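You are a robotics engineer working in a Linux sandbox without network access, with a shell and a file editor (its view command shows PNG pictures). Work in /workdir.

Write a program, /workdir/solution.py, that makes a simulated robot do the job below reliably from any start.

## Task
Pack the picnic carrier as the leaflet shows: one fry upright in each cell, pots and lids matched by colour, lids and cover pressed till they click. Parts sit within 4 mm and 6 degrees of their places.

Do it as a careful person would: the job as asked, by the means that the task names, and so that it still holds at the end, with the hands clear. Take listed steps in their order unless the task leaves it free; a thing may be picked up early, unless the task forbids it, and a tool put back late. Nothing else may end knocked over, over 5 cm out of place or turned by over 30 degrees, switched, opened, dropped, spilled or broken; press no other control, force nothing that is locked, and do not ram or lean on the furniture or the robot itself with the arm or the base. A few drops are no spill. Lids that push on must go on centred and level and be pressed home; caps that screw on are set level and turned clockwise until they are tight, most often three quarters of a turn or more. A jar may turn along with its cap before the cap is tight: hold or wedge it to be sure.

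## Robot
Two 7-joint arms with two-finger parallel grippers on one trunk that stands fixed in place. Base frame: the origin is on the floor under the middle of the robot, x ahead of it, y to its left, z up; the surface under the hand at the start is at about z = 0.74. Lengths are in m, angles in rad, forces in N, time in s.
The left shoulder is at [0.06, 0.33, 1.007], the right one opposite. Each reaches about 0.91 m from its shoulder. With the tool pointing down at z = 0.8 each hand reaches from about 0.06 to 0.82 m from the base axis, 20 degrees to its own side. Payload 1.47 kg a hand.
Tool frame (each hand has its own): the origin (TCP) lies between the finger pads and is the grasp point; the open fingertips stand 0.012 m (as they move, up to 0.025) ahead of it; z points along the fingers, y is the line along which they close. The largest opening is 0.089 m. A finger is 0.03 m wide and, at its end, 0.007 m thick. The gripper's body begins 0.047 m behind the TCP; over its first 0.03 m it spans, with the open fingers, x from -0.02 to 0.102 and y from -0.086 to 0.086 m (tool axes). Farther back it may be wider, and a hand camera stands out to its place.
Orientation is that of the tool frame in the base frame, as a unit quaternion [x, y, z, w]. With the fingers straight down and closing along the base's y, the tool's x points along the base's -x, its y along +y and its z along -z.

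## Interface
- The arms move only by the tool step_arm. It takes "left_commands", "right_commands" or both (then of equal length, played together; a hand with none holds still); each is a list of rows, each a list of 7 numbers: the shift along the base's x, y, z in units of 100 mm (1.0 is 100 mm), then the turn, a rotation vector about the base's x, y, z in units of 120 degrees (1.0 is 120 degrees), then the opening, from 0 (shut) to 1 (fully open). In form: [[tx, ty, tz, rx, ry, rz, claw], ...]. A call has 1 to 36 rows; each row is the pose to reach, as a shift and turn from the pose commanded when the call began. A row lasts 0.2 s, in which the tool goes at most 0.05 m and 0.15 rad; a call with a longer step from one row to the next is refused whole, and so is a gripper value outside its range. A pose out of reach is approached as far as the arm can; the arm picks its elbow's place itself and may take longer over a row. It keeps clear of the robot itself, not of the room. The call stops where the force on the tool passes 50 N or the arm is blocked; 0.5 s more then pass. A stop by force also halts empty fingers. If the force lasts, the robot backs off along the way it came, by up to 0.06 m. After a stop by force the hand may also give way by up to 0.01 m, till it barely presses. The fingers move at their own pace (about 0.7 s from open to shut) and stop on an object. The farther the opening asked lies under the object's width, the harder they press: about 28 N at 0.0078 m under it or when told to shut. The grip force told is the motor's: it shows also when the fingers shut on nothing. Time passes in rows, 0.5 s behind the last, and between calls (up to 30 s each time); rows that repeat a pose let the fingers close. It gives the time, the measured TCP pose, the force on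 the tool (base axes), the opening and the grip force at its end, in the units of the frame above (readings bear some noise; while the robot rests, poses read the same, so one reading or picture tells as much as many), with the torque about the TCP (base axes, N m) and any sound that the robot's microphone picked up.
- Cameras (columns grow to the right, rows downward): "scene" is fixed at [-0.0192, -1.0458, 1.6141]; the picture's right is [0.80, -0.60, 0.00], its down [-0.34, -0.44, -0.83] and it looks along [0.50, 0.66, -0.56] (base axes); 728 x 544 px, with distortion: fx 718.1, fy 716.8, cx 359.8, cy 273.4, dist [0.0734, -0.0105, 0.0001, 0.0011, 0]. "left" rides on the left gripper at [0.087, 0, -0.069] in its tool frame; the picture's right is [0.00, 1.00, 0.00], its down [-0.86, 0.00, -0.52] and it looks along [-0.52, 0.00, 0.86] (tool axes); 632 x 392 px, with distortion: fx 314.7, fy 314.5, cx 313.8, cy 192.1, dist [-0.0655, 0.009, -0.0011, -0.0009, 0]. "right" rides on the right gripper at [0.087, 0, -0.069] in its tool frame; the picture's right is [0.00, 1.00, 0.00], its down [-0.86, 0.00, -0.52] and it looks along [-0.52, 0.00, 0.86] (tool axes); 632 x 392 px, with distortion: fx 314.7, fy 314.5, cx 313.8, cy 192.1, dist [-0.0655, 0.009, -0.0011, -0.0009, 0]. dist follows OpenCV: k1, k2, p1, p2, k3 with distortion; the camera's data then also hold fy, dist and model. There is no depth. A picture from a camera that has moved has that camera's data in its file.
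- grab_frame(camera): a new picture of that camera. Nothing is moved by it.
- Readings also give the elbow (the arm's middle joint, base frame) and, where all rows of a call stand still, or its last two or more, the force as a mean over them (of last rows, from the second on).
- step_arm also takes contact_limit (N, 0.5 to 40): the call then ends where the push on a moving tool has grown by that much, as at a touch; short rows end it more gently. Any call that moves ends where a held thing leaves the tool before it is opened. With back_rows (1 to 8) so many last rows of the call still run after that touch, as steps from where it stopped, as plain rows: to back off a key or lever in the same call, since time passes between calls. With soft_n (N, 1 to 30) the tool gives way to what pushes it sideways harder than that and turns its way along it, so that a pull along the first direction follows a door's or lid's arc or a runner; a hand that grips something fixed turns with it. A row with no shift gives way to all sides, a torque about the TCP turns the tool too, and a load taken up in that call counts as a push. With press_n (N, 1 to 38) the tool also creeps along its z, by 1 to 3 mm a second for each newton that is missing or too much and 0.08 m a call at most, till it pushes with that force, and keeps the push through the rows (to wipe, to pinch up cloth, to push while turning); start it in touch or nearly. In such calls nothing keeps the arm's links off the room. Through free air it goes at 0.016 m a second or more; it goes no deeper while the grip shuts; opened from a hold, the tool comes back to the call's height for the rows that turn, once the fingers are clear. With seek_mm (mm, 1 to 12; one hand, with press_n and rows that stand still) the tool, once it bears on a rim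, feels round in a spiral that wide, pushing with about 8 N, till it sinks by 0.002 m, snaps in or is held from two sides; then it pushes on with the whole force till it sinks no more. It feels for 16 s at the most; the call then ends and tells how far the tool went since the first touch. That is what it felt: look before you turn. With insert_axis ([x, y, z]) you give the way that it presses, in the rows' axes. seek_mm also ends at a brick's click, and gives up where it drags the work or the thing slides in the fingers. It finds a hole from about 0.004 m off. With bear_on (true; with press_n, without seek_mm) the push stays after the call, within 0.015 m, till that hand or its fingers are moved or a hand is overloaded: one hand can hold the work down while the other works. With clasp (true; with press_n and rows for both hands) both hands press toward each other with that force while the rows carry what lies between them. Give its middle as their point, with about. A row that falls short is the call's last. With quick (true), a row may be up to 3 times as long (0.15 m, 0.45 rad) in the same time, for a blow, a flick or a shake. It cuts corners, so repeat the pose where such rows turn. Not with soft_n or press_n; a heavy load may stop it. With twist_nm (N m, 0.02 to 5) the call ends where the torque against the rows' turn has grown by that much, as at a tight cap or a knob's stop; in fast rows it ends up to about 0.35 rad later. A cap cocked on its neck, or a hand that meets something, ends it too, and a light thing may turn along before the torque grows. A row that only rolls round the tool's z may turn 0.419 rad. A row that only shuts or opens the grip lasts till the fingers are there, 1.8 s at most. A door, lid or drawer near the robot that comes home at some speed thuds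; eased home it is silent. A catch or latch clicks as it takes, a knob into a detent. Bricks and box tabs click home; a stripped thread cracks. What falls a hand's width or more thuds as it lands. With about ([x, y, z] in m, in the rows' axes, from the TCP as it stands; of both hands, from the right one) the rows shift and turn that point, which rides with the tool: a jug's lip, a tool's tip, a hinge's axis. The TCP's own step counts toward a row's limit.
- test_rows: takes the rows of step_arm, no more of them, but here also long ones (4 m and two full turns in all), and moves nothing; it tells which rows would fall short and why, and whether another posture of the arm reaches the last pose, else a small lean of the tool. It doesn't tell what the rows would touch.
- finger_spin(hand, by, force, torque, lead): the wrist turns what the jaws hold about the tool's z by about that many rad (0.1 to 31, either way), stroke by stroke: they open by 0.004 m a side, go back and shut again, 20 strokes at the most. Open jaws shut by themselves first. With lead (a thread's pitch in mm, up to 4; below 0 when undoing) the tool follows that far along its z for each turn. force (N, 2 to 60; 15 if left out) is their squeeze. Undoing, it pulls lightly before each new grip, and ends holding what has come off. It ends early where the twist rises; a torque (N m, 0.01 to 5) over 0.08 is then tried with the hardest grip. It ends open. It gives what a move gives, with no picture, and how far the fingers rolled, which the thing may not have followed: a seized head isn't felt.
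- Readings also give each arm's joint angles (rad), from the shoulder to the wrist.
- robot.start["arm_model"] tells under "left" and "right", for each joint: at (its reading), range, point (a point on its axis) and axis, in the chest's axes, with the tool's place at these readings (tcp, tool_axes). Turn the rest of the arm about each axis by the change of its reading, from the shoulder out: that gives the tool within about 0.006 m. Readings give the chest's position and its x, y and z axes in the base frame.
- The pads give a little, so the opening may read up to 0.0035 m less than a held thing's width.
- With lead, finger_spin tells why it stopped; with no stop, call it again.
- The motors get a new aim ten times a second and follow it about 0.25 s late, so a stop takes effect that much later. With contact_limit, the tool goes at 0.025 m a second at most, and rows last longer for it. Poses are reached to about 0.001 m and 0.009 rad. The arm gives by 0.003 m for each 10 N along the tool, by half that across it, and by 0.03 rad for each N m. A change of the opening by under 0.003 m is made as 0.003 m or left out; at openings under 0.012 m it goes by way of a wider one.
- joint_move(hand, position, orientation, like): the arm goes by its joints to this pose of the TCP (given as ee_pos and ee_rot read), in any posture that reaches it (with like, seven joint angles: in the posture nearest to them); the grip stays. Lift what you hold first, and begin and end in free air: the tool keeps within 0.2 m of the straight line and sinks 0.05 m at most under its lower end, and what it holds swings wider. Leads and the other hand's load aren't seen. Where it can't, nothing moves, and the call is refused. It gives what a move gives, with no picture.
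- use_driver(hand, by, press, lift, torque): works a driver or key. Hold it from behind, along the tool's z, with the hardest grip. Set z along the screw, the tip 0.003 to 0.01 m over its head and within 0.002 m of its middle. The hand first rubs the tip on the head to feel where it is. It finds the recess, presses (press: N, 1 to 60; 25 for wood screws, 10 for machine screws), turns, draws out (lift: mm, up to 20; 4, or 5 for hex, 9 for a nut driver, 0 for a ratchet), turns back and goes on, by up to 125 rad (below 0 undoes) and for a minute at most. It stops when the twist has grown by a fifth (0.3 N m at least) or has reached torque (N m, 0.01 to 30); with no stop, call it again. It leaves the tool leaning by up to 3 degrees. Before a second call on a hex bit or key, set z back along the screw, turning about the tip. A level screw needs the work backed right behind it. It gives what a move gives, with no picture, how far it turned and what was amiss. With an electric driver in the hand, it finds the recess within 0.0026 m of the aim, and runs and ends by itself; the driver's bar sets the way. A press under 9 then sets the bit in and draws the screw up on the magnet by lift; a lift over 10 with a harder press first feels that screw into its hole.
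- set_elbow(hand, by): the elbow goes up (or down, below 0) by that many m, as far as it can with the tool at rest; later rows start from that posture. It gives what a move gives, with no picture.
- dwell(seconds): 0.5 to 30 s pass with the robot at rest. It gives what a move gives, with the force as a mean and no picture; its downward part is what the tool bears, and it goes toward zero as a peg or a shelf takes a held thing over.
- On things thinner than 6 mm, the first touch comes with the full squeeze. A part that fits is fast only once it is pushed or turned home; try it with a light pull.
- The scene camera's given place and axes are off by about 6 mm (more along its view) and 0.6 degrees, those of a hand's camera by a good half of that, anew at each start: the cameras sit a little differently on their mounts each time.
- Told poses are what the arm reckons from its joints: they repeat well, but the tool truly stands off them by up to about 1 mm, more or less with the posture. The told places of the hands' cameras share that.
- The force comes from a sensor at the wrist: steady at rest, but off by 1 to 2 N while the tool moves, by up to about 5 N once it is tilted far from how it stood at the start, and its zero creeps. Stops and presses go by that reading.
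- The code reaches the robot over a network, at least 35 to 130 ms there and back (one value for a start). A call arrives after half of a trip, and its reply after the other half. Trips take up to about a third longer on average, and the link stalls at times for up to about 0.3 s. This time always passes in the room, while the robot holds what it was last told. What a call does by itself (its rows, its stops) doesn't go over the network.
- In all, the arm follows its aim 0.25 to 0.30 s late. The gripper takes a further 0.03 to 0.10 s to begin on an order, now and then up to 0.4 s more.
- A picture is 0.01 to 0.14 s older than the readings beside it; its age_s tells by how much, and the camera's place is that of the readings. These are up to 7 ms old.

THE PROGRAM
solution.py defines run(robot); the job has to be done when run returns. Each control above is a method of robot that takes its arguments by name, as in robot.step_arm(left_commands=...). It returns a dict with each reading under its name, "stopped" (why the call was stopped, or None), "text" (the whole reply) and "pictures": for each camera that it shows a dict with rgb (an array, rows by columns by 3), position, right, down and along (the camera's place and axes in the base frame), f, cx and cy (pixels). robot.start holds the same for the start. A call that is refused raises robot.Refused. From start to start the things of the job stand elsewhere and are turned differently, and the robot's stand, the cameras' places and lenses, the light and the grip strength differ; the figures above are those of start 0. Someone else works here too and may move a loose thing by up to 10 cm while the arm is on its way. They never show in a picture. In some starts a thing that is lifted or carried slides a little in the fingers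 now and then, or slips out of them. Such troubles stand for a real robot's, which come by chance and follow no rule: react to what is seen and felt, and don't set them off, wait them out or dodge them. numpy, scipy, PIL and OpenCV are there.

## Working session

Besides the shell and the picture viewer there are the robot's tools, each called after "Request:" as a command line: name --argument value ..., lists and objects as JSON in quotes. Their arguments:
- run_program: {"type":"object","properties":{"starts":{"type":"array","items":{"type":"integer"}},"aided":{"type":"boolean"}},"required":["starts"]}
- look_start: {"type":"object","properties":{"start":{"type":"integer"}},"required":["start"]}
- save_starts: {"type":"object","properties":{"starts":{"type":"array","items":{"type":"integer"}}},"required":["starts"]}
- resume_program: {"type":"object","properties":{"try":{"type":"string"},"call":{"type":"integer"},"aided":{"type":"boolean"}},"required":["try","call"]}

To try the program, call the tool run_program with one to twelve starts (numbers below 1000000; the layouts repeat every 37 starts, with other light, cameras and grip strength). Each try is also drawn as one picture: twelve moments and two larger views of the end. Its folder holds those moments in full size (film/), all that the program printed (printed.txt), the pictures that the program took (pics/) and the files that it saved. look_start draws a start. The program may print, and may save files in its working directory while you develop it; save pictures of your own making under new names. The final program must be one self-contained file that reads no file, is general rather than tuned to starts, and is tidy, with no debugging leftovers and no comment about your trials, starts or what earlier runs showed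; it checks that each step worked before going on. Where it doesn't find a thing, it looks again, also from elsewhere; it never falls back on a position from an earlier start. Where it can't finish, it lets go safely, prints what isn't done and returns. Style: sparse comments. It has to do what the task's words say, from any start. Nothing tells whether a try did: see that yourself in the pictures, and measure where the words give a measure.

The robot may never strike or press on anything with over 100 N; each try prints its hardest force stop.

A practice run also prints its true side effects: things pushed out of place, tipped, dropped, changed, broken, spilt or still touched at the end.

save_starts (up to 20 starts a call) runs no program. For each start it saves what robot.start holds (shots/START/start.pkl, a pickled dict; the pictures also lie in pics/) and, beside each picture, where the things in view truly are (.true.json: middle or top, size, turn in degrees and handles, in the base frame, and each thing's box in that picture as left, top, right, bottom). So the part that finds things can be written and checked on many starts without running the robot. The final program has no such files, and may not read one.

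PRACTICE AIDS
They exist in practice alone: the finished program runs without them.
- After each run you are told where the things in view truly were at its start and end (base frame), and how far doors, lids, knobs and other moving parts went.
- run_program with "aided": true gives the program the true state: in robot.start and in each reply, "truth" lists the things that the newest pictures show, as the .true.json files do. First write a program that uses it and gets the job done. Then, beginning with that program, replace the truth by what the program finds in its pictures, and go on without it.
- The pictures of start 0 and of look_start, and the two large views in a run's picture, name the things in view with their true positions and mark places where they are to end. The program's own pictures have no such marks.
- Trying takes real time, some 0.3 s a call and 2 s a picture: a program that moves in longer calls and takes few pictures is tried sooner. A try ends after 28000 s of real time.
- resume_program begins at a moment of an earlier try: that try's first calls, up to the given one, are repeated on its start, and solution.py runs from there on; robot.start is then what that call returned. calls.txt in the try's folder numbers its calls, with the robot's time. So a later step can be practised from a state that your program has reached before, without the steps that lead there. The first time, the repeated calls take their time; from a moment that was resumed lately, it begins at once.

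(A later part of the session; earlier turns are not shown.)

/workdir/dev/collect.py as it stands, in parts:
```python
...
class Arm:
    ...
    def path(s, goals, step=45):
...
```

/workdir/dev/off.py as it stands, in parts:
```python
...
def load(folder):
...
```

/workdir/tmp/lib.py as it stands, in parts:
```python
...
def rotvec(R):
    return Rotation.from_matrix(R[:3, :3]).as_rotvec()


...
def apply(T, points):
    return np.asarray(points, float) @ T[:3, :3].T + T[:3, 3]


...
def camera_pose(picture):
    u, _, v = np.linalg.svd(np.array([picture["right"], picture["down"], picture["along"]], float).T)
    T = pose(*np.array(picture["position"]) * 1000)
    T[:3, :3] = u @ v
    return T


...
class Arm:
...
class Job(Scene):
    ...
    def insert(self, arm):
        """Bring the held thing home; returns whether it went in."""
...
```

```bash
cd /workdir && cat > tmp/u2.py <<'E'
import pickle,sys,glob,json; sys.path.insert(0,'tmp')
from lib import *
np.set_printoptions(suppress=True,precision=2,linewidth=200)
for d in sorted(glob.glob('runs/012_*'))[:3]:
    P=pickle.load(open(d+'/exp.pkl','rb'))
    for side in 'left','right':
        Q=[p for p in P if p['side']==side]
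        A=np.vstack([np.c_[p['T'][:3,:3],np.eye(3)] for p in Q]); b=np.hstack([camera_pose(p)[:3,3]-apply(p['T'],[87,0,-69]) for p in Q])
        print(d,side,b.reshape(-1,3).mean(0),b.reshape(-1,3).std(0))
        if side=='right':
            for p,e in zip(Q,b.reshape(-1,3)): print('   ',p['T'][:3,3],(p['T'][:3,0]).round(1),e)
E
python tmp/u2.py
```

```text
runs/012_start1 left [ 0.73  0.34 -1.08] [0.58 0.49 0.25]
runs/012_start1 right [-1.41 -1.58  1.61] [0.38 0.25 0.11]
    [ 501.9 -380.6 1035.8] [ 0.9 -0.   0.5] [-1.5  -1.56  1.65]
    [ 682.1 -349.  1036.8] [0.9 0.  0.5] [-2.1  -1.49  1.67]
    [ 681.7  -40.2 1035.6] [0.9 0.  0.5] [-1.35 -1.98  1.48]
    [ 502.1  -70.6 1036.3] [0.9 0.  0.5] [-1.75 -1.78  1.48]
    [542.8 -99.3 916.1] [ 0.2 -1.  -0. ] [-1.14 -1.16  1.71]
    [541.  -43.7 923.8] [0.8 0.5 0.3] [-1.55 -1.64  1.79]
    [505.7  -2.5 916.8] [-0.5  0.9 -0. ] [-0.88 -1.75  1.62]
    [480.5 -53.  916. ] [-1.  -0.1  0. ] [-1.   -1.31  1.52]
runs/012_start12 left [0.34 0.76 0.12] [0.13 0.07 0.04]
runs/012_start12 right [-0.18 -1.44  1.21] [0.27 0.26 0.24]
    [ 501.8 -380.5 1035.9] [0.9 0.  0.5] [-0.5  -1.38  1.02]
    [ 681.8 -349.9 1036. ] [0.9 0.  0.5] [-0.45 -1.8   1.3 ]
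    [ 681.5  -40.8 1036.2] [ 0.9 -0.   0.5] [-0.45 -1.72  1.28]
    [ 502.   -70.  1036.5] [ 0.9 -0.   0.5] [-0.15 -1.62  0.7 ]
    [ 688.2 -147.   915.3] [ 0. -1. -0.] [ 0.03 -0.92  1.42]
    [696.7 -89.9 924.2] [0.9 0.3 0.3] [-0.21 -1.34  1.33]
    [669.5 -45.5 916.7] [-0.4  0.9  0. ] [-0.04 -1.34  1.1 ]
    [634.9 -89.8 915.8] [-1.   0.1  0. ] [ 0.35 -1.37  1.49]
runs/012_start13 left [0.13 1.15 0.43] [0.11 0.1  0.17]
runs/012_start13 right [-0.05 -1.94  1.39] [0.51 0.25 0.57]
    [ 500.5 -380.5 1036. ] [ 0.9 -0.   0.5] [-0.3  -1.82  1.35]
    [ 682.6 -349.8 1035.4] [ 0.9 -0.   0.5] [-0.25 -1.88  1.38]
    [ 682.   -39.8 1037.7] [0.9 0.  0.5] [-0.95 -2.35 -0.02]
    [ 501.3  -70.3 1034.8] [ 0.9 -0.   0.5] [-0.2  -1.76  1.87]
    [627.2  26.5 916.7] [ 0.3 -1.  -0. ] [ 0.46 -1.51  1.6 ]
    [618.6  82.5 924.5] [0.8 0.6 0.3] [-0.24 -2.24  1.48]
    [573.  112.8 915.7] [-0.6  0.8  0. ] [ 0.23 -1.88  1.53]
    [559.9  67.6 916.5] [-1.  -0.2 -0. ] [ 0.82 -2.05  1.9 ]
```

```bash
cd /workdir && cat > tmp/u2.py <<'E'
import pickle,sys,glob,json; sys.path.insert(0,'tmp')
from lib import *
np.set_printoptions(suppress=True,precision=2,linewidth=200)
N=np.eye(4); a=np.array([-0.517,0,0.856]); a/=norm(a); N[:3,:3]=np.c_[[0,1,0],np.cross(a,[0,1,0]),a]
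for d in sorted(glob.glob('runs/012_*')):
    P=pickle.load(open(d+'/exp.pkl','rb'))
    for side in 'right',:
        Q=[p for p in P if p['side']==side]
        r=np.array([rotvec(camera_pose(p)@inv(p['T']@N))*1000 for p in Q])
        A=np.vstack([np.c_[p['T'][:3,:3],np.eye(3)] for p in Q]); b=np.hstack([camera_pose(p)[:3,3]-apply(p['T'],[87,0,-69]) for p in Q])
        print(d,side,r.mean(0),r.std(0), '|', b.reshape(-1,3).mean(0),b.reshape(-1,3).std(0))
for k in range(12):
    S=pickle.load(open(f'shots/{k}/start.pkl','rb'))
    class R: start=S
    print(k,*[ (camera_pose(S['pictures'][side])[:3,3]-apply(Arm(R,side).T,[87,0,-69])) for side in ('left','right')], S['chest position'], S['right_ee_rot'])
E
python tmp/u2.py
```

```text
runs/012_start1 right [-0.27  0.05 -0.69] [0.51 0.92 1.07] | [-1.41 -1.58  1.61] [0.38 0.25 0.11]
runs/012_start12 right [-0.65  3.26  0.1 ] [0.69 0.67 0.88] | [-0.18 -1.44  1.21] [0.27 0.26 0.24]
runs/012_start13 right [ 1.58 -0.39 -0.1 ] [0.66 0.81 0.56] | [-0.05 -1.94  1.39] [0.51 0.25 0.57]
runs/012_start16 right [ 0.93 -0.51  0.27] [0.88 0.69 0.42] | [-1.04  1.06  1.32] [0.38 0.28 0.32]
runs/012_start25 right [-0.87  0.3  -2.37] [0.82 0.7  0.59] | [0.23 1.75 1.43] [0.26 0.32 0.19]
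runs/012_start27 right [ 0.61 -0.76  0.02] [0.74 0.75 0.71] | [-0.47  1.33  1.12] [0.29 0.22 0.21]
runs/012_start3 right [0.7  0.52 0.05] [0.47 0.61 0.44] | [-1.76  1.05  1.65] [0.34 0.19 0.18]
runs/012_start33 right [ 1.76 -0.59  0.24] [0.86 1.16 0.69] | [ 0.9  -1.03  1.29] [0.31 0.25 0.22]
runs/012_start36 right [-0.65  0.48  0.35] [0.78 0.87 0.8 ] | [ 0.79 -0.9   1.09] [0.23 0.29 0.19]
runs/012_start5 right [ 0.62 -0.57 -0.89] [0.7  0.67 0.32] | [-1.13  1.3   1.31] [0.31 0.21 0.23]
runs/012_start7 right [-0.61 -0.18 -0.42] [0.88 0.52 0.79] | [-1.77 -0.44  1.48] [0.32 0.28 0.11]
runs/012_start8 right [ 1.55 -0.48 -0.25] [0.5  1.04 0.9 ] | [0.15 1.23 1.06] [0.31 0.23 0.26]
0 [-0.36 -0.16  0.37] [1.7  1.07 1.6 ] [0.0001, -0.0001, 1.0069] [-0.001, 1.0, 0.0, 0.0]
1 [ 1.9   0.37 -1.  ] [-1.1 -1.4  1.6] [0.0001, 0.0001, 1.0069] [0.0, 1.0, 0.0, 0.0]
2 [-0.2  0.2  0.4] [1.9  0.34 1.7 ] [0.0002, 0.0001, 1.0069] [0.0, 1.0, 0.001, 0.0]
3 [ 0.4 -0.5 -0.1] [-1.26  1.11  1.67] [0.0, 0.0, 1.007] [-0.002, 1.0, -0.001, 0.001]
4 [1.1 0.3 0.4] [-0.6 -1.8  1.7] [-0.0001, 0.0001, 1.0069] [0.0, 1.0, 0.0, 0.0]
5 [ 0.5 -0.8  0.6] [-0.5  1.6  1.4] [0.0001, 0.0001, 1.0071] [0.0, 1.0, 0.0, 0.0]
6 [-0.46  0.04  0.67] [2.3 0.5 2. ] [0.0002, -0.0001, 1.007] [0.0, 1.0, 0.0, 0.0]
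7 [ 0.9 -0.2  0.7] [-1.4 -0.3  1.5] [0.0001, -0.0, 1.0072] [0.0, 1.0, 0.0, 0.0]
8 [ 0.  -0.6  0.5] [0.56 1.36 0.93] [0.0, 0.0001, 1.007] [0.0, 1.0, -0.001, -0.001]
9 [0.26 0.9  0.73] [ 0.6  -2.14  1.7 ] [0.0001, -0.0002, 1.0069] [0.0, 1.0, -0.001, 0.0]
10 [0.82 0.11 0.05] [-0.56 -1.26  1.37] [0.0, -0.0, 1.0069] [0.0, 1.0, 0.001, 0.001]
11 [-0.2  0.6  0.3] [ 2.2  -0.83  1.6 ] [0.0, 0.0, 1.007] [-0.001, 1.0, 0.0, 0.0]
```

```bash
cd /workdir && awk 'NR>=216 && NR<=290' runs/013_start1/log.txt | cut -c1-200
```

```text
[146 287s]    descend short -0.1  6.2s
[147 289s]     step right 2 [582.4 -10.6 811.1] F [0.0, 0.1, 0.0] w 0.0595 0.0 q [ 0.8  0.7 -0.3  1.6  0.2  0.9 -1.8]  []
[148 290s]     step right 4 [582.7 -10.5 828.8] F [0.2, 0.4, 0.0] w 0.0595 0.1 q [ 0.8  0.6 -0.3  1.6  0.2  0.9 -1.8]  []
[149 291s]     step right 5 [579.2  -8.6 841.7] F [-0.2, 0.3, -0.2] w 0.0595 0.0 q [ 0.8  0.6 -0.3  1.6  0.2  1.  -1.8]  []
[150 292s]     step right 2 [579.2  -8.6 841.6] F [0.0, 0.1, 0.2] w 0.0 22.8 q [ 0.8  0.6 -0.3  1.6  0.2  1.  -1.8]  []
[151 293s]     step right 3 [580.4  -8.4 841.5] F [0.1, -0.1, 0.0] w 0.0 22.3 q [ 0.8  0.6 -0.3  1.6  0.2  1.  -1.8]  []
[152 293s]     step right 3 [579.3  -8.6 841.8] F [0.3, 0.1, -0.1] w 0.0 22.8 q [ 0.8  0.6 -0.3  1.6  0.2  1.  -1.8]  []
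[153 294s]     step right 5 [579.2  -8.4 828.9] F [0.6, 0.0, 0.4] w 0.0 22.5 q [ 0.8  0.6 -0.3  1.6  0.2  0.9 -1.8]  []
[154 298s]     step right 14 [581.6  -7.1 816.7] F [-6.0, -2.5, 17.6] w 0.0 22.5 q [ 0.8  0.7 -0.2  1.6  0.2  0.9 -1.8]  []
[154 298s] TROUBLE the right arm did not get there: 
[155 300s]     step right 4 [580.1  -7.9 819.7] F [0.3, -0.2, 0.1] w 0.0 22.5 q [ 0.8  0.7 -0.3  1.6  0.2  0.9 -1.8]  ['heard: snap']
[155 300s] TROUBLE the right arm did not get there: 
[156 301s]     step right 4 [579.5  -8.  832.4] F [0.1, 0.2, 0.3] w 0.0 23.0 q [ 0.8  0.6 -0.3  1.6  0.2  1.  -1.8]  []
[157 303s]     step right 5 [580.4  -9.2 841.5] F [0.3, 0.3, 0.2] w 0.0 22.6 q [ 0.8  0.6 -0.3  1.6  0.2  1.  -1.8]  []
[158 304s]     step right 2 [580.4  -9.2 841.4] F [0.4, 0.2, 0.1] w 0.0 22.5 q [ 0.8  0.6 -0.3  1.6  0.2  1.  -1.8]  []
[159 305s]     step right 3 [579.2  -8.3 841.8] F [0.4, 0.2, -0.3] w 0.0 22.0 q [ 0.8  0.6 -0.3  1.6  0.2  1.  -1.8]  []
[160 306s]     step right 3 [579.5  -8.6 841.6] F [0.3, 0.2, 0.4] w 0.0 23.1 q [ 0.8  0.6 -0.3  1.6  0.2  1.  -1.8]  []
[161 308s]     step right 5 [579.7  -8.2 828.2] F [-0.3, 0.0, 0.2] w 0.0 22.8 q [ 0.8  0.6 -0.3  1.6  0.2  0.9 -1.8]  []
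[162 313s]     step right 14 [581.2  -7.2 816.7] F [-4.9, -2.5, 16.5] w 0.0 22.4 q [ 0.8  0.7 -0.3  1.6  0.2  0.9 -1.8]  []
[162 313s] TROUBLE the right arm did not get there: 
[163 315s]     step right 4 [579.2  -8.7 820.4] F [0.2, 0.2, 0.1] w 0.0 23.0 q [ 0.8  0.6 -0.3  1.6  0.2  0.9 -1.8]  []
[163 315s] TROUBLE the right arm did not get there: 
[164 317s]     step right 4 [579.7  -8.7 832.3] F [-0.2, -0.1, -0.4] w 0.0 22.4 q [ 0.8  0.6 -0.3  1.6  0.2  1.  -1.8]  []
[165 318s]     step right 5 [579.5  -8.5 841.9] F [0.2, 0.3, 0.2] w 0.0 22.6 q [ 0.8  0.6 -0.3  1.6  0.2  1.  -1.8]  []
[166 319s]     step right 2 [579.5  -8.5 841.8] F [0.1, 0.1, 0.0] w 0.0 22.5 q [ 0.8  0.6 -0.3  1.6  0.2  1.  -1.8]  []
[167 320s]     step right 3 [579.5  -8.5 841.8] F [0.1, 0.5, 0.1] w 0.0 22.4 q [ 0.8  0.6 -0.3  1.6  0.2  1.  -1.8]  []
[168 322s]     step right 3 [579.5  -8.5 841.9] F [0.0, 0.5, 0.3] w 0.0 22.8 q [ 0.8  0.6 -0.3  1.6  0.2  1.  -1.8]  []
[169 323s]     step right 5 [580.3  -8.2 828.5] F [0.1, 0.4, 0.2] w 0.0 22.3 q [ 0.8  0.6 -0.3  1.6  0.2  0.9 -1.8]  []
[170 328s]     step right 14 [582.1  -6.7 816.7] F [-4.1, -2.1, 16.9] w 0.0 21.9 q [ 0.8  0.7 -0.3  1.6  0.2  0.9 -1.8]  []
[170 328s] TROUBLE the right arm did not get there: 
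[171 329s]     step right 4 [578.8  -8.6 820.7] F [0.5, 0.2, -0.1] w 0.0 22.8 q [ 0.8  0.6 -0.3  1.6  0.2  0.9 -1.8]  []
[171 329s] TROUBLE the right arm did not get there: 
[172 331s]     step right 4 [579.4  -8.6 832.3] F [0.3, 0.0, 0.0] w 0.0 22.8 q [ 0.8  0.6 -0.3  1.6  0.2  0.9 -1.8]  []
[173 332s]     step right 5 [579.4  -8.6 841.4] F [0.0, 0.0, 0.2] w 0.0 22.5 q [ 0.8  0.6 -0.3  1.6  0.2  1.  -1.8]  []
[174 333s]     step right 2 [579.3  -8.6 841.4] F [0.1, -0.1, 0.3] w 0.0 22.7 q [ 0.8  0.6 -0.3  1.6  0.2  1.  -1.8]  []
[175 334s]     step right 3 [579.3  -8.6 841.4] F [0.3, 0.0, 0.1] w 0.0 22.5 q [ 0.8  0.6 -0.3  1.6  0.2  1.  -1.8]  []
[176 336s]     step right 5 [579.8  -8.5 828.3] F [0.2, 0.5, 0.0] w 0.0 22.8 q [ 0.8  0.6 -0.3  1.6  0.2  0.9 -1.8]  []
[177 340s]     step right 14 [582.1  -7.3 816.7] F [-4.2, -3.5, 16.3] w 0.0 21.8 q [ 0.8  0.7 -0.3  1.6  0.2  0.9 -1.8]  []
[177 340s] TROUBLE the right arm did not get there: 
[177 340s] PACKED white lid False 94.8s
[177 340s] PACK purple lid (460.1 -192.2 741.2 yaw -5.2 tilt 0.1)
[177 340s]   plan right cost 3.6 w 50 pick[0.0 lean 0 bear 96 slack 302 open 65] place[0.0 lean 0 bear 84 slack 147 open 58 spot 0] 0.3s
[179 342s]     step right 4 [580.3  -8.7 820.6] F [0.2, -0.3, 0.2] w 0.0656 0.0 q [ 0.8  0.7 -0.3  1.6  0.2  0.9 -1.8]  []
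[179 342s] TROUBLE the right arm did not get there: 
[179 342s]   plan right cost 3.6 w 50 pick[0.0 lean 0 bear 96 slack 302 open 65] place[0.0 lean 0 bear 84 slack 147 open 58 spot 0] 0.2s
[181 344s]     step right 4 [579.8  -7.8 827. ] F [0.4, 0.1, 0.2] w 0.0656 0.0 q [ 0.8  0.6 -0.3  1.6  0.2  1.  -1.8]  []
[182 347s]     step right 16 [ 459.8 -192.6  831.1] F [0.0, 0.1, 0.0] w 0.0656 0.1 q [ 0.7  0.1 -0.4  2.4  0.   0.7 -1.7]  []
[183 347s]     refit purplelid q 0.85 d [-0.4 -0.1  0.4] r [ 0.1  0.  -0.5] 
[183 347s]     refit yellowlid q 0.92 d [-0.1  0.6  0.1] r [ 0.2 -0.1 -2.7] 
[183 347s]     refit purplelid q 0.85 d [ 0.  -0.   0.4] r [ 0.  -0.  -0.3] 
[183 348s]   plan right cost 3.6 w 50 pick[0.0 lean 0 bear 95 slack 303 open 65] place[0.0 lean 0 bear 84 slack 147 open 58 spot 0] 0.2s
[185 349s]     step right 6 [ 458.6 -190.8  784.2] F [0.2, 0.3, 0.2] w 0.0656 0.1 q [ 0.8  0.2 -0.4  2.4  0.2  0.5 -1.8]  []
[186 350s]     step right 3 [ 460.  -191.8  784.3] F [0.0, 0.3, -0.1] w 0.0656 0.1 q [ 0.8  0.2 -0.4  2.4  0.2  0.5 -1.8]  []
[187 351s]     step right 3 [ 460.1 -192.6  784.5] F [0.1, 0.2, -0.2] w 0.0656 0.0 q [ 0.8  0.2 -0.4  2.4  0.2  0.5 -1.8]  []
[188 353s]     step right 5 [ 459.7 -192.6  775.8] F [0.3, 0.0, 0.3] w 0.0656 0.0 q [ 0.8  0.2 -0.4  2.4  0.2  0.5 -1.8]  []
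[189 354s]     step right 6 [ 459.2 -191.8  768.2] F [-0.1, 0.4, -0.1] w 0.0656 0.0 q [ 0.7  0.2 -0.4  2.4  0.2  0.5 -1.8]  []
[189 354s]    descend short 0.1  5.2s
[190 356s]     step right 2 [ 459.2 -191.8  768.3] F [0.0, 0.4, 0.1] w 0.0506 27.6 q [ 0.7  0.2 -0.4  2.4  0.2  0.5 -1.8]  []
[190 356s]   took w 50.6 q [ 0.7  0.2 -0.4  2.4  0.2  0.5 -1.8] 14.1s
[191 359s]     step right 4 [ 459.6 -191.8  781.9] F [-0.3, 0.0, 0.1] w 0.0506 28.2 q [ 0.8  0.2 -0.4  2.4  0.2  0.5 -1.8]  []
[191 359s]    placing 0.0 lean 0 bear 84 slack 147 spot 0 0.0s
[192 364s]     step right 14 [570.6 -63.6 835.1] F [0.4, 0.3, -0.3] w 0.0506 28.3 q [ 0.8  0.5 -0.4  1.8  0.2  0.9 -1.6]  []
[193 366s]     check_grip purplelid q 0.72 d [ 0.2 -0.8  2.6] r [ 0.4 -4.6 -0.3] 
[193 366s]     refit BASE q 0.88 d [ 4.6  2.4 -0.1] r [-0.1 -0.  -0.3] err [-0.8 -1.5  1.2]
[193 366s]     refit purplepot q 0.71 d [-0.2 -0.2 -0.5] r [0.1 0.3 0.2] err [-1.7 -0.7  1. ]
[193 366s]    placing 0.0 lean 5 bear 84 slack 144 spot 0 0.0s
[194 368s]     step right 4 [570.5 -63.4 838.1] F [0.4, 0.1, 0.0] w 0.0506 27.7 q [ 0.8  0.5 -0.4  1.8  0.2  0.9 -1.6]  []
[195 370s]     step right 5 [576.6 -62.5 837.2] F [0.3, 0.5, -0.1] w 0.0506 27.7 q [ 0.7  0.5 -0.3  1.7  0.3  0.9 -1.7]  []
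[196 371s]     check_grip purplelid q 0.77 d [ 0.4 -0.2 -0.5] r [ 0.1  0.3 -0. ] 
[196 371s]     refit BASE q 0.89 d [-0.   0.  -0.2] r [0. 0. 0.] err [-0.8 -1.5  1.3]
[196 371s]     refit purplepot q 0.73 d [-0.1  0.4  0.2] r [0.3 0.  0.4] err [-1.8 -0.3  1.3]
[196 371s]    placing 0.0 lean 5 bear 84 slack 144 spot 0 0.0s
[197 373s]     step right 3 [576.7 -60.  837.4] F [0.2, 0.2, -0.3] w 0.0506 27.4 q [ 0.7  0.5 -0.3  1.7  0.3  0.9 -1.7]  []
[198 374s]     step right 3 [576.6 -62.3 837.1] F [0.2, 0.2, 0.0] w 0.0506 28.3 q [ 0.7  0.5 -0.3  1.7  0.3  0.9 -1.7]  []
[199 377s]     step right 5 [577.5 -62.7 823.3] F [-0.1, 0.3, 0.1] w 0.0506 27.9 q [ 0.7  0.6 -0.3  1.7  0.3  0.9 -1.7]  []
```

```bash
cd /workdir && grep -v "    step" runs/013_start1/log.txt | awk -F'[][ ]' '$2>=200' | grep -v "refit BASE q 0.[789]" | grep -v "placing [0-9]" | grep -v "descend short -\?0\." | cut -c1-150 | sed 's/   */ /g' | head -150
```

```text
[200 378s] check_grip purplelid q 0.76 d [ 1.3 -0.1 -1.2] r [-0.1 0.8 0.2] 
[200 378s] refit purplepot q 0.40 d [ 0.1 0.3 -0.1] r [ 0.1 -0. 0.2] err [-1.7 0.1 1. ]
[210 395s] TROUBLE the right arm did not get there: 
[211 398s] TROUBLE the right arm did not get there: 
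[217 408s] TROUBLE the right arm did not get there: 
[218 410s] TROUBLE the right arm did not get there: 
[223 421s] descend short 12.7 6.3s
[224 422s] press 22 proud -2.3 clicked False 11.8s
[230 432s] TROUBLE the right arm did not get there: 
[231 434s] TROUBLE the right arm did not get there: 
[231 434s] PACKED purple lid False 94.1s
[231 434s] PACK yellow lid (343.1 -278.0 741.2 yaw 0.4 tilt 0.1)
[231 434s] plan left cost 3.6 w 50 pick[0.0 lean 0 bear -10 slack 54 open 65] place[0.0 lean 0 bear -27 slack 49 open 58 spot 0] 0.3s
[232 435s] test: left hand would fall short: row 4, 5, 6 (row 4: the arm would meet the other arm; short by 0.095 m and 0.175 rad; another posture o
[233 436s] test: left hand would fall short: row 4, 5, 6 (row 4: the arm would meet the other arm; short by 0.095 m and 0.175 rad; another posture o
[234 437s] test: left hand would fall short: row 4, 5, 6 (row 4: the arm would meet the other arm; short by 0.097 m and 0.175 rad; another posture o
[235 438s] test: left hand would fall short: row 4, 5, 6 (row 4: the arm would meet the other arm; short by 0.092 m and 0.175 rad; another posture o
[236 439s] test: left hand would fall short: row 4, 5, 6 (row 4: the arm would meet the other arm; short by 0.101 m and 0.175 rad; another posture o
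[237 439s] test: left hand would fall short: row 4, 5, 6 (row 4: the arm would meet the other arm; short by 0.089 m and 0.157 rad; another posture o
[243 457s] refit yellowlid q 0.92 d [1.8 0.3 0. ] r [ 0.1 -0. 2.6] 
[243 457s] refit yellowlid q 0.92 d [ 0. -0.1 0.1] r [-0. -0. -0.] 
[243 457s] plan left cost 3.6 w 50 pick[0.0 lean 0 bear -7 slack 53 open 65] place[0.0 lean 0 bear -27 slack 49 open 58 spot 0] 0.1s
[250 466s] took w 50.6 q [ 0.8 1. 0.6 1.2 -0.5 1.1 0.1] 32.0s
[253 475s] check_grip yellowlid q 0.87 d [-0. 0.3 -0.1] r [-0.1 0.7 -0.1] 
[253 476s] refit yellowpot q 0.76 d [ 0.2 -1.1 0.5] r [-0.1 0.2 0. ] err [ 1.1 -0.7 2.5]
[257 482s] check_grip yellowlid q 0.83 d [-0.1 -0. 0.1] r [-0.3 -0.1 0.1] 
[257 482s] refit yellowpot q 0.46 d [ 1.6 -1.8 -0.9] r [ 0.2 -0.1 -1.1] err [ 3. -2.6 1.9]
[260 488s] descend short 5.2 6.3s
[262 491s] check_grip yellowlid q 0.84 d [ 0. 0. -0.] r [-0.1 -0.7 0.1] 
[262 491s] refit yellowpot q 0.48 d [ 0. -0.1 -0.2] r [-0.1 0.2 -0.4] err [ 2.8 -2.7 1.8]
[266 499s] descend short 4.9 7.9s
[273 509s] TROUBLE the left arm did not get there: 
[274 511s] TROUBLE the left arm did not get there: 
[281 522s] TROUBLE the left arm did not get there: 
[282 523s] TROUBLE the left arm did not get there: 
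[289 534s] TROUBLE the left arm did not get there: 
[290 535s] TROUBLE the left arm did not get there: 
[297 548s] TROUBLE the left arm did not get there: 
[297 548s] PACKED yellow lid False 113.8s
[297 548s] PACK ice pack (361.7 225.1 740.5 yaw 116.1 tilt 0.0)
[297 549s] plan left cost 2.4 w 20 pick[0.0 lean 0 bear -45 slack 399 open 35] place[0.1 lean 0 bear -57 slack 79 open 28 spot 0] 1.2s
[299 553s] TROUBLE the left arm did not get there: 
[299 553s] plan left cost 2.4 w 20 pick[0.0 lean 0 bear -45 slack 399 open 35] place[0.1 lean 0 bear -57 slack 79 open 28 spot 0] 0.3s
[304 562s] refit ICE q 0.86 d [ 0.9 0.7 -0.1] r [ 0.1 -0.2 0.1] err [0.6 0.8 1.6]
[304 562s] refit ICE q 0.86 d [ 0. -0.1 0. ] r [ 0. 0. -0.] err [0.6 0.7 1.7]
[304 562s] plan left cost 2.3 w 20 pick[0.0 lean 0 bear -45 slack 399 open 35] place[0.0 lean 0 bear -57 slack 79 open 28 spot 0] 0.3s
[311 571s] took w 20.5 q [-0.2 -0.3 0.5 2.8 0.2 0.6 -0.9] 18.8s
[314 583s] check_grip ICE q 0.85 d [ 1. 0.6 -0.6] r [-0.2 -1.9 0.2] err [ 1.2 -0.9 2.8]
[318 590s] check_grip ICE q 0.88 d [ 0. 0.2 -0. ] r [-0.6 -0. -0.2] err [ 1. -1.5 2.6]
[322 599s] descend short 4.3 8.8s
[326 604s] refit ICE q 0.89 d [ 1.2 -1.6 2.1] r [-0.3 -0.1 -0.2] err [ 1.2 -1.6 3.8]
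[326 604s] inspect True local (54.7 -2.2 70.1 yaw -0.2 tilt 179.7) 3.8s
[326 604s] PACKED ice pack True 56.6s
[326 604s] PACK shaker (379.6 -141.0 741.2 yaw 1.4 tilt 0.0)
[326 605s] plan right cost 2.3 w 34 pick[0.0 lean 0 bear 16 slack 350 open 49] place[0.1 lean 0 bear -22 slack 228 open 42 spot 0] 0.4s
[331 619s] refit SHAKER q 0.63 d [-0.5 -1. -0.3] r [0.1 0.2 2.3] err [-1. -2. 0.7]
[331 619s] refit SHAKER q 0.65 d [-0.2 -0.2 -1.1] r [-0.1 0.1 -0.2] err [-1.2 -2.2 -0. ]
[331 619s] plan left cost 2.3 w 34 pick[0.0 lean 0 bear -16 slack 152 open 49] place[0.1 lean 0 bear 21 slack 109 open 42 spot 0] 0.3s
[332 620s] test: left hand would fall short: row 4, 5 (row 4: the arm would meet the other arm; short by 0.086 m and 0.192 rad; no clear posture rea
[338 628s] took w 33.9 q [ 0.8 -0. -0.3 2.6 -0. 0.6 -0.3] 23.9s
[341 636s] check_grip SHAKER q 0.64 d [ 1.5 -0.8 3. ] r [-0.1 0.6 -0.7] err [-3.7 -1.7 -2.8]
[341 636s] refit BASE q 0.65 d [-1.9 -2.2 -0.3] r [ 0.1 -0. -0.4] err [-1.2 -1.8 1. ]
[345 644s] check_grip SHAKER q 0.47 d [ 1.8 -0.1 -0.7] r [ 0.1 2. -0.6] err [-1.6 -2.4 -2.4]
[345 644s] check_grip SHAKER q 0.46 d [ 1.8 -0.1 -0.8] r [-0. 2. -0.1] err [-1.6 -2.4 -2.3]
[345 644s] refit BASE q 0.68 d [-0.2 -0.1 -0.8] r [-0.1 -0. 0.1] err [-1.4 -1.9 0.7]
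[348 650s] descend short 17.6 5.7s
[350 652s] check_grip SHAKER q 0.48 d [-0. -0. 0.] r [-0.1 -0. 0.2] err [-2.8 -1.5 -2. ]
[350 652s] check_grip SHAKER q 0.48 d [-0. -0. 0.] r [-0.1 -0. 0. ] err [-2.7 -1.5 -2. ]
[350 652s] refit BASE q 0.67 d [-0.1 -0. -0.3] r [-0.1 0.1 0.1] err [-1.4 -1.9 1. ]
[353 657s] descend short 17.0 5.2s
[355 660s] check_grip SHAKER q 0.46 d [ 0.1 -0. -0. ] r [-0. 0. 0.] err [-2.2 -2.3 -1.5]
[355 660s] check_grip SHAKER q 0.47 d [ 0. -0. -0.] r [-0. -0. -0.] err [-2.2 -2.3 -1.5]
[355 660s] refit BASE q 0.68 d [0.2 0.2 0.2] r [-0.1 0. 0. ] err [-1.2 -1.7 1.2]
[358 665s] descend short 17.0 5.2s
[360 668s] check_grip SHAKER q 0.47 d [-0.1 -0. 0.1] r [-0.1 -0. -0.1] err [-2.4 -1.5 -1.8]
[360 668s] check_grip SHAKER q 0.48 d [-0.1 0. 0. ] r [-0. -0.1 0.2] err [-2.4 -1.5 -1.8]
[360 668s] refit BASE q 0.66 d [-0.1 0.1 0.1] r [-0. 0. -0.] err [-1.3 -1.6 1.2]
[363 674s] descend short 12.3 6.2s
[365 677s] check_grip SHAKER q 0.42 d [ 0.3 -0. -0.2] r [-0. 0.3 0. ] err [-1.4 -2.2 -1.4]
[365 677s] check_grip SHAKER q 0.42 d [ 0.3 -0. -0.2] r [0. 0.3 0. ] err [-1.4 -2.2 -1.4]
[365 677s] refit BASE q 0.66 d [-2.2 -1.2 0.1] r [-0.2 -0.1 -0.4] err [-1.5 -1.8 1.2]
[368 683s] descend short 13.6 5.7s
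[370 685s] check_grip SHAKER q 0.44 d [ 0. 0. -0.1] r [-0.1 -0. -0. ] err [-2.4 -1.6 -1.2]
[370 685s] check_grip SHAKER q 0.44 d [-0. 0. -0.] r [ 0. -0.1 0. ] err [-2.4 -1.6 -1.2]
[370 685s] refit BASE q 0.65 d [-1.9 -1.9 -0.3] r [0.1 0.2 0.4] err [-1.5 -1.7 1.1]
[373 692s] descend short 17.1 6.7s
[380 708s] descend short 4.3 8.7s
[381 709s] plan right cost 2.3 w 34 pick[0.0 lean 0 bear -15 slack 329 open 49] place[0.1 lean 0 bear -37 slack 234 open 42 spot 0] 0.4s
[385 714s] refit SHAKER q 0.67 d [-3.6 -2.7 -1. ] r [-0.2 0. 2.8] err [-1.6 -1.7 0. ]
[385 714s] refit SHAKER q 0.69 d [-0.2 0. -1.5] r [ 0.3 -0. 0.5] err [-1.8 -1.7 -0.5]
[385 714s] plan right cost 2.3 w 34 pick[0.0 lean 0 bear -11 slack 334 open 49] place[0.1 lean 0 bear -37 slack 234 open 42 spot 0] 0.3s
[392 723s] took w 33.6 q [ 0.6 0. -0.4 2.5 0. 0.6 0.2] 13.8s
[395 730s] check_grip SHAKER q 0.23 d [ 2.1 -0.8 3.5] r [0.7 1. 0.3] err [-1.8 -1.7 12.4]
[395 730s] check_grip SHAKER q 0.50 d [-1.6 -0.9 12.1] r [ 0.1 13. 0.3] err [-5.3 -1.1 3.8]
[399 740s] check_grip SHAKER q 0.63 d [ 2.2 -0.1 0. ] r [ 0.1 -6.3 0.4] err [-0.1 -2.2 3.8]
[402 749s] check_grip SHAKER q 0.59 d [ 0.4 0. -0.6] r [ 0.1 -0.2 0. ] err [-2.7 -1.1 4.1]
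[402 749s] check_grip SHAKER q 0.77 d [-0.5 0.1 7. ] r [ 0.1 -6.2 0.1] err [-4.4 -0.9 -3.4]
[406 755s] check_grip SHAKER q 0.75 d [ 2.3 -0.1 -1. ] r [0.2 3.3 0.4] err [-0.9 -1.7 -2.8]
[409 759s] descend short 16.3 3.6s
[411 761s] check_grip SHAKER q 0.77 d [-0.2 -0. 0.2] r [-0.2 -0.2 -0. ] err [-2.4 -1.4 -2.4]
[414 766s] descend short 16.1 5.2s
[416 768s] check_grip SHAKER q 0.79 d [-0.2 0. 0. ] r [-0. -0.4 0. ] err [-2.5 -2. -2.5]
[419 774s] descend short 16.8 5.4s
[421 776s] check_grip SHAKER q 0.76 d [-0.1 0. 0. ] r [ 0. -0.1 0. ] err [-1.8 -1.5 -2.5]
[429 788s] refit SHAKER q 0.62 d [ 1.7 -0.1 -0. ] r [ 0.2 0.2 -1.2] err [ 1.1 -2. 0.9]
[429 788s] inspect True local (53.2 -39.0 6.0 yaw -91.2 tilt 0.2) 3.4s
[429 788s] PACKED shaker True 183.9s
[429 788s] PACK holder (370.4 42.4 742.2 yaw 61.9 tilt 0.0)
[429 790s] plan left cost 1.8 w 5 pick[0.2 lean 0 bear -74 slack 329 open 20] place[0.1 lean 0 bear -59 slack 173 open 13 spot 0] 2.1s
[433 801s] refit HOLDER q 0.89 d [-0. -0.1 0.1] r [-0. 0. -0.] err [0.4 0.3 1.8]
[433 801s] refit HOLDER q 0.89 d [-0. -0. 0.1] r [-0. 0. -0.] err [0.4 0.3 1.8]
[433 801s] plan left cost 1.6 w 5 pick[0.0 lean 0 bear -74 slack 329 open 20] place[0.0 lean 0 bear -59 slack 173 open 13 spot 0] 0.3s
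[440 809s] took w 5.8 q [ 0.2 0.1 0.6 2.5 -0.1 0.6 -1.2] 20.8s
[443 817s] check_grip HOLDER q 0.89 d [-0. 0.4 -0.2] r [-0.1 0. 0.1] err [0.9 0.4 1.6]
[447 827s] check_grip HOLDER q 0.90 d [ 0. 0.1 -0. ] r [-0.1 -0. -0. ] err [0.8 0.5 1.5]
[450 832s] descend short 20.2 4.2s
[452 834s] check_grip HOLDER q 0.91 d [ 0.1 0. -0.3] r [ 0.2 0. -0. ] err [1. 0.6 1.4]
[455 840s] descend short 19.7 6.0s
[457 843s] check_grip HOLDER q 0.92 d [-0. -0. 0.] r [ 0.1 -0. -0. ] err [0.5 0.2 2. ]
[460 849s] descend short 19.1 6.7s
[462 852s] check_grip HOLDER q 0.91 d [ 0. -0. -0.1] r [ 0.1 -0. -0. ] err [0.9 0.3 2.2]
[465 859s] descend short 19.8 6.5s
[467 862s] check_grip HOLDER q 0.92 d [-0. -0. -0.1] r [ 0.1 0. -0. ] err [1.3 0.3 2. ]
[470 868s] descend short 21.9 5.8s
[472 870s] check_grip HOLDER q 0.92 d [0. 0. 0.1] r [0. 0. 0.] err [ 0.7 -0. 2.1]
[476 881s] descend short 2.3 10.7s
[480 887s] refit HOLDER q 0.86 d [ 0.3 -0.4 -0.7] r [ 0. -0.1 0.1] err [1.3 0.3 1.4]
[480 887s] inspect True local (-29.7 -27.1 5.3 yaw -179.9 tilt 0.1) 4.2s
[480 887s] PACKED holder True 98.7s
[480 887s] DRAWN base (540.8 -58.1 742.1 yaw -98.9 tilt 0.5) 0.0s
[480 887s] PACK long divider (554.8 116.9 746.4 yaw -89.3 tilt 0.0)
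[480 888s] plan left cost 1.6 w 3 pick[0.0 lean 0 bear -66 slack 183 open 18] place[0.0 lean 1 bear -61 slack 143 open 13 spot 0] 0.8s
[485 895s] refit RACK q 0.78 d [ 2. 1.6 -0.9] r [0.1 0. 0.1] 
[485 895s] refit LONG q 0.67 d [-0.5 0.1 -0. ] r [ 0. -0.1 0. ] err [1.3 0.6 0.7]
[485 896s] plan left cost 1.5 w 3 pick[0.0 lean 0 bear -66 slack 182 open 18] place[0.0 lean 1 bear -61 slack 143 open 13 spot 0] 0.4s
[492 906s] took w 2.9 q [ 0.1 0.5 0.4 1.9 -0.2 0.8 -1. ] 19.0s
[496 914s] check_grip LONG q 0.87 d [-0.7 0.4 -1.6] r [ 0. -1.4 0.1] err [0.8 0.8 2.6]
[496 914s] refit BASE q 0.59 d [-0.3 -0.2 -0.8] r [-0.1 0.1 0.2] err [ 0.4 -0.3 1.8]
[496 914s] refit HOLDER q 0.94 d [-0.1 -0.1 0.8] r [ 0. 0.1 -0.2] err [0.8 0. 1.7]
[500 920s] check_grip LONG q 0.82 d [ 0.1 -0. -0.3] r [ 0. -0. 0.] err [1.1 1. 2.9]
[500 921s] refit BASE q 0.64 d [ 0.1 0.1 -0.3] r [-0. -0. 0.] err [ 0.5 -0.1 2. ]
[500 921s] refit HOLDER q 0.94 d [ 0.1 -0.1 -0. ] r [-0. -0. -0.] err [1.1 0.1 1.9]
[502 929s] descend short 5.2 8.4s
[504 933s] check_grip LONG q 0.78 d [ 0.1 -0. -0.2] r [-0. -0. 0.] err [1.2 0.7 2.8]
[504 933s] refit BASE q 0.61 d [ 0.2 -0.6 -0.6] r [-0.1 0.1 -0.1] err [0.7 0.2 1.7]
[504 933s] refit HOLDER q 0.94 d [ 0.3 -0.7 0.2] r [-0.2 -0.1 0.2] err [ 0.6 -0.2 1.8]
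[507 936s] descend short 45.0 3.6s
[509 938s] check_grip LONG q 0.84 d [-0.1 -0.1 0.3] r [-0.2 0. 0.1] err [1.3 1.6 3.1]
[509 938s] refit BASE q 0.64 d [ 0.6 -1.2 -0.1] r [-0.1 0.1 -0.1] err [0.3 0. 2. ]
[509 938s] refit HOLDER q 0.94 d [ 0.6 0.1 -0.2] r [ 0.1 -0.1 -0.1] err [ 0.9 -0.2 1.8]
```

```bash
cd /workdir && grep -v "    step" runs/013_start1/log.txt | awk -F'[][ ]' '$2>=510' | grep -v "refit BASE q 0.[6789]" | grep -v "refit HOLDER q 0.[789]" | grep -v "placing [0-9]" | grep -v "descend short -\?0\." | grep -v "test:" | cut -c1-130 | sed 's/   */ /g' | head -120; ls runs/013_start1/pics | wc -l
```

```text
[513 947s] descend short 5.4 8.4s
[515 950s] check_grip LONG q 0.81 d [ 0.1 -0. -0.3] r [ 0. -0.1 0. ] err [1. 0.8 3.3]
[518 955s] descend short 46.5 4.8s
[520 958s] check_grip LONG q 0.83 d [ 0.1 -0. -0.3] r [ 0. -0. -0.] err [1.3 0.5 3.3]
[523 964s] descend short 43.3 5.4s
[525 966s] check_grip LONG q 0.83 d [-0. 0. -0.] r [ 0. -0. -0.] err [1.1 1.2 3.5]
[528 971s] descend short 45.2 5.1s
[529 973s] placing NONE 0.0s
[529 973s] placing NONE 0.0s
[529 973s] TROUBLE no place to put the long divider down
[530 976s] descend short 193.6 2.2s
[533 980s] RECOVER long divider
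[541 1000s] refit RACK q 0.74 d [-2.9 -2.1 0.1] r [-0.1 0.1 -0.2] 
[541 1002s] search LONG 3 1 q 0.09 (451.4 -210.8 742.6 yaw 133.3 tilt 90.0)
[541 1003s] search LONG 3 1 q 0.23 (618.9 36.6 741.0 yaw 86.4 tilt 77.1)
[541 1005s] search LONG 3 1 q 0.13 (625.9 -121.6 768.6 yaw 84.4 tilt 81.7)
[541 1007s] search LONG 3 1 q 0.17 (628.5 75.0 800.1 yaw 39.6 tilt 88.4)
[561 1042s] refit RACK q 0.82 d [ 0.8 1. -0.4] r [ 0.3 -0.2 0.3] 
[561 1043s] search LONG 8 1 q 0.52 (942.9 399.7 742.9 yaw 90.3 tilt 90.0)
[561 1043s] TROUBLE no grip on the long divider
[561 1043s] TROUBLE no grip on the long divider
[561 1043s] TROUBLE no grip on the long divider
[561 1044s] TROUBLE no grip on the long divider
[561 1044s] TROUBLE no grip on the long divider
[561 1044s] TROUBLE no grip on the long divider
[561 1044s] PACKED long divider False 156.9s
[561 1044s] PACK short divider (514.6 116.9 746.7 yaw -89.2 tilt 0.4)
[561 1045s] plan right cost 1.8 w 3 pick[0.1 lean 0 bear 46 slack 85 open 18] place[0.1 lean 0 bear -40 slack 179 open 13 spot 0
[567 1057s] refit RACK q 0.70 d [-0.8 -1.3 -0.7] r [-0.1 -0.2 -0.1] 
[567 1057s] refit SHORT q 0.60 d [1.1 0.3 0.2] r [-0. 0.4 -0.1] err [-1.2 -1.3 0.8]
[567 1058s] plan right cost 1.8 w 3 pick[0.0 lean 0 bear 46 slack 85 open 18] place[0.2 lean 0 bear -40 slack 179 open 13 spot 0
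[574 1067s] took w 2.9 q [ 0.7 0.8 0.1 1.4 -0. 1. -0.8] 23.3s
[578 1080s] check_grip SHORT q 0.32 d [-0.6 -0.5 -1.5] r [ 0.3 0.5 -0.7] err [-5.3 -1.6 2.4]
[578 1080s] check_grip SHORT q 0.22 d [ 8. -0.3 3.8] r [-0.3 9.1 -0.9] err [ 3.3 -3.1 -2.8]
[578 1080s] refit BASE q 0.53 d [-2.1 -2.1 0.5] r [ 0.1 0.1 -0.3] err [-1.4 -2.1 1.8]
[582 1088s] check_grip SHORT q 0.06 d [ 2.8 0.1 -0.5] r [-0.2 -0.9 -0.2] err [-2.1 -1.7 2.8]
[582 1088s] check_grip SHORT q 0.05 d [ 6.4 -0. -0.1] r [ 0. 1.3 -0. ] err [ 1.5 -2.1 2.3]
[582 1088s] refit BASE q 0.51 d [-0.1 -0.2 -0.3] r [-0. -0. 0.1] err [-1.5 -1.3 0.9]
[585 1095s] descend short 46.9 7.4s
[589 1106s] descend short 1.2 8.3s
[590 1107s] check_grip SHORT q 0.07 d [ 3.7 0.1 -2.7] r [-0.4 -0. -0.1] err [-1.8 -2. 5.4]
[590 1107s] check_grip SHORT q 0.04 d [ 7.8 -0.2 5.6] r [-0.3 -5.1 0.4] err [ 2.3 -2.4 -3. ]
[593 1116s] descend short 47.0 8.6s
[596 1123s] check_grip SHORT q 0.11 d [ 2.3 0.2 -1.2] r [-0.2 4.4 -0.3] err [-2.6 -1.7 3.8]
[596 1123s] check_grip SHORT q 0.09 d [8.8 0.2 5.3] r [-0.3 8.8 -0.4] err [ 3.7 -2.9 -2.8]
[596 1123s] refit BASE q 0.55 d [-0.1 0.1 -0. ] r [-0. -0. -0.] err [-1.4 -1.3 1.1]
[599 1132s] descend short 46.6 8.6s
[604 1142s] check_grip SHORT q 0.43 d [ 3.5 -0.1 -1.1] r [-0.3 -3.1 0.3] err [-1.9 -2.2 3.5]
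[604 1142s] check_grip SHORT q 0.40 d [ 7.8 0.2 -1.2] r [-0.4 1.8 -0.4] err [ 2.3 -3.3 3.6]
[607 1148s] descend short 48.0 5.9s
[610 1155s] descend short 1.7 4.4s
[611 1155s] check_grip SHORT q 0.47 d [ 0.2 0. -0.3] r [-0. -0. 0.] err [-1.7 -1.6 3.4]
[611 1155s] check_grip SHORT q 0.47 d [ 1.3 0. -2.4] r [-0.1 -0.6 0. ] err [-0.7 -1.8 5.6]
[611 1156s] refit BASE q 0.54 d [ 0.2 -0. -0.2] r [-0. 0. 0.] err [-1.4 -1.4 1. ]
[614 1161s] descend short 47.8 5.0s
[618 1167s] descend short 1.5 5.1s
[619 1168s] check_grip SHORT q 0.45 d [ 0.1 -0. -0.3] r [-0. -0.1 -0. ] err [-1.2 -2.1 4.3]
[619 1168s] check_grip SHORT q 0.45 d [ 1.2 -0. -2.2] r [-0. -0.6 -0. ] err [-0.3 -2.2 6.3]
[619 1168s] refit BASE q 0.54 d [ 0.2 -0.1 -0.1] r [ 0. -0. 0.] err [-1.2 -1.5 1.1]
[622 1176s] descend short 48.7 7.6s
[623 1178s] placing NONE 0.0s
[623 1178s] placing NONE 0.0s
[623 1178s] TROUBLE no place to put the short divider down
[624 1180s] descend short 197.2 2.2s
[627 1185s] RECOVER short divider
[633 1198s] refit RACK q 0.81 d [-0.9 0.2 -0.4] r [-0.1 0.1 -0.4] 
[633 1199s] search SHORT 3 1 q 0.07 (635.4 73.9 742.1 yaw -10.7 tilt 90.0)
[633 1201s] search SHORT 3 1 q 0.22 (618.4 45.3 745.0 yaw 86.4 tilt 81.6)
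[633 1202s] search SHORT 3 1 q 0.18 (649.1 23.6 761.3 yaw 179.8 tilt 85.4)
[633 1204s] search SHORT 3 1 q 0.17 (619.2 -194.9 796.1 yaw 130.1 tilt 80.4)
[653 1239s] refit RACK q 0.83 d [ 0.7 1.1 -0.3] r [0.1 0.2 0.2] 
[653 1240s] search SHORT 8 1 q 0.45 (994.4 316.9 742.6 yaw -91.0 tilt 90.0)
[653 1241s] search SHORT 8 1 q 0.25 (606.6 -169.9 751.7 yaw 86.4 tilt 78.4)
[653 1243s] search SHORT 8 1 q 0.33 (429.7 16.1 765.8 yaw 81.7 tilt 95.8)
[653 1244s] search SHORT 8 1 q 0.19 (426.5 -34.6 793.0 yaw 82.3 tilt 99.3)
[653 1244s] TROUBLE the short divider is not to be seen
[653 1244s] RECOVER short divider
[659 1259s] refit RACK q 0.80 d [-0.6 -1.1 0. ] r [-0.3 0. -0.2] 
[659 1260s] search SHORT 3 1 q 0.07 (600.5 -215.5 742.4 yaw -150.5 tilt 90.0)
[659 1262s] search SHORT 3 1 q 0.08 (640.0 64.4 753.6 yaw -7.4 tilt 90.2)
[659 1264s] search SHORT 3 1 q 0.15 (657.4 55.9 766.1 yaw -20.4 tilt 99.2)
[659 1265s] search SHORT 3 1 q 0.11 (514.2 -60.4 799.5 yaw 170.0 tilt 96.9)
[679 1292s] refit RACK q 0.84 d [ 0.4 1. -0.3] r [-0.3 -0.1 0.2] 
[679 1293s] search SHORT 8 1 q 0.54 (993.0 477.7 743.0 yaw -90.6 tilt 90.0)
[679 1294s] TROUBLE no grip on the short divider
[679 1294s] TROUBLE no grip on the short divider
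[679 1294s] TROUBLE no grip on the short divider
[679 1294s] TROUBLE no grip on the short divider
[679 1294s] TROUBLE no grip on the short divider
[679 1294s] PACKED short divider False 250.2s
[679 1294s] PACK short divider (473.6 116.4 746.8 yaw -89.6 tilt 0.3)
[679 1295s] plan right cost 1.7 w 3 pick[0.1 lean 0 bear 43 slack 111 open 18] place[0.1 lean 0 bear -40 slack 181 open 13 spot 
[685 1303s] refit RACK q 0.81 d [ 1.5 -2.1 -1.4] r [-0.2 0.4 -0.3] 
[685 1303s] refit SHORT q 0.73 d [-1.3 0.2 1. ] r [-0. -0.1 -0.1] err [-1.1 -2.1 1.1]
[685 1304s] plan right cost 1.7 w 3 pick[0.0 lean 1 bear 43 slack 110 open 18] place[0.2 lean 0 bear -40 slack 181 open 13 spot 
[692 1311s] took w 2.9 q [ 0.9 0.7 -0. 1.6 0. 0.9 -0.8] 17.4s
[696 1322s] check_grip SHORT q 0.13 d [ 0.3 -0.8 1.7] r [ 0.5 -0.9 -0.4] err [-4.2 -1.1 -1.5]
[696 1322s] check_grip SHORT q 0.13 d [ 6.9 -0.6 3.8] r [-0. 8.5 -0.7] err [ 2.3 -2.3 -3.6]
[696 1322s] refit BASE q 0.04 d [-5.2 -6.9 0.9] r [ 0.1 -0.1 -2.4] 
[696 1322s] search BASE 1 1 q 0.15 (535.9 -95.4 741.7 yaw -88.8 tilt 0.0)
[702 1340s] refit BASE q 0.34 d [ 6.3 -4.6 -0.5] r [-0.1 0.1 -0.4] 
[702 1341s] search BASE 3 1 q 0.43 (543.3 -85.7 741.3 yaw -99.2 tilt 0.0)
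[702 1341s] TROUBLE the base is not to be seen
[704 1349s] descend short 89.8 8.3s
[707 1352s] RECOVER short divider
[716 1367s] refit RACK q 0.79 d [ 1. 3. -1.6] r [0.2 0.1 0.2] 
[716 1368s] search SHORT 3 1 q 0.84 (453.7 114.6 742.6 yaw -83.5 tilt 90.0)
[716 1368s] TROUBLE no grip on the short divider
[716 1368s] TROUBLE no grip on the short divider
[716 1368s] TROUBLE no grip on the short divider
[716 1368s] TROUBLE no grip on the short divider
[716 1368s] TROUBLE no grip on the short divider
[716 1368s] TROUBLE no grip on the short divider
[716 1368s] PACKED short divider False 74.2s
[716 1368s] PACK fry (524.4 335.0 765.3 yaw 102.1 tilt 90.0)
[716 1369s] plan left cost 8.3 w 20 pick[1.8 lean 30 bear 10 slack 72 open 35] place[4.2 lean 60 bear 30 slack 284 open 28 spot 
[719 1374s] refit FRY q 0.42 d [ 1.8 -2.7 -0.5] r [-0.3 -0.2 1.1] err [ 1.3 -2.7 2.8]
[719 1374s] plan left cost 8.3 w 20 pick[1.0 lean 30 bear 11 slack 50 open 35] place[4.1 lean 60 bear 30 slack 291 open 28 spot 
[726 1381s] took w 16.6 q [ 2.6 -1.1 -2.3 1.2 -0.6 1.7 0.5] 12.4s
[730 1388s] check_grip FRY q 0.59 d [-0.9 -0.3 -0.9] r [-0.7 1.9 0. ] err [-1.9 0.1 2.6]
762
```

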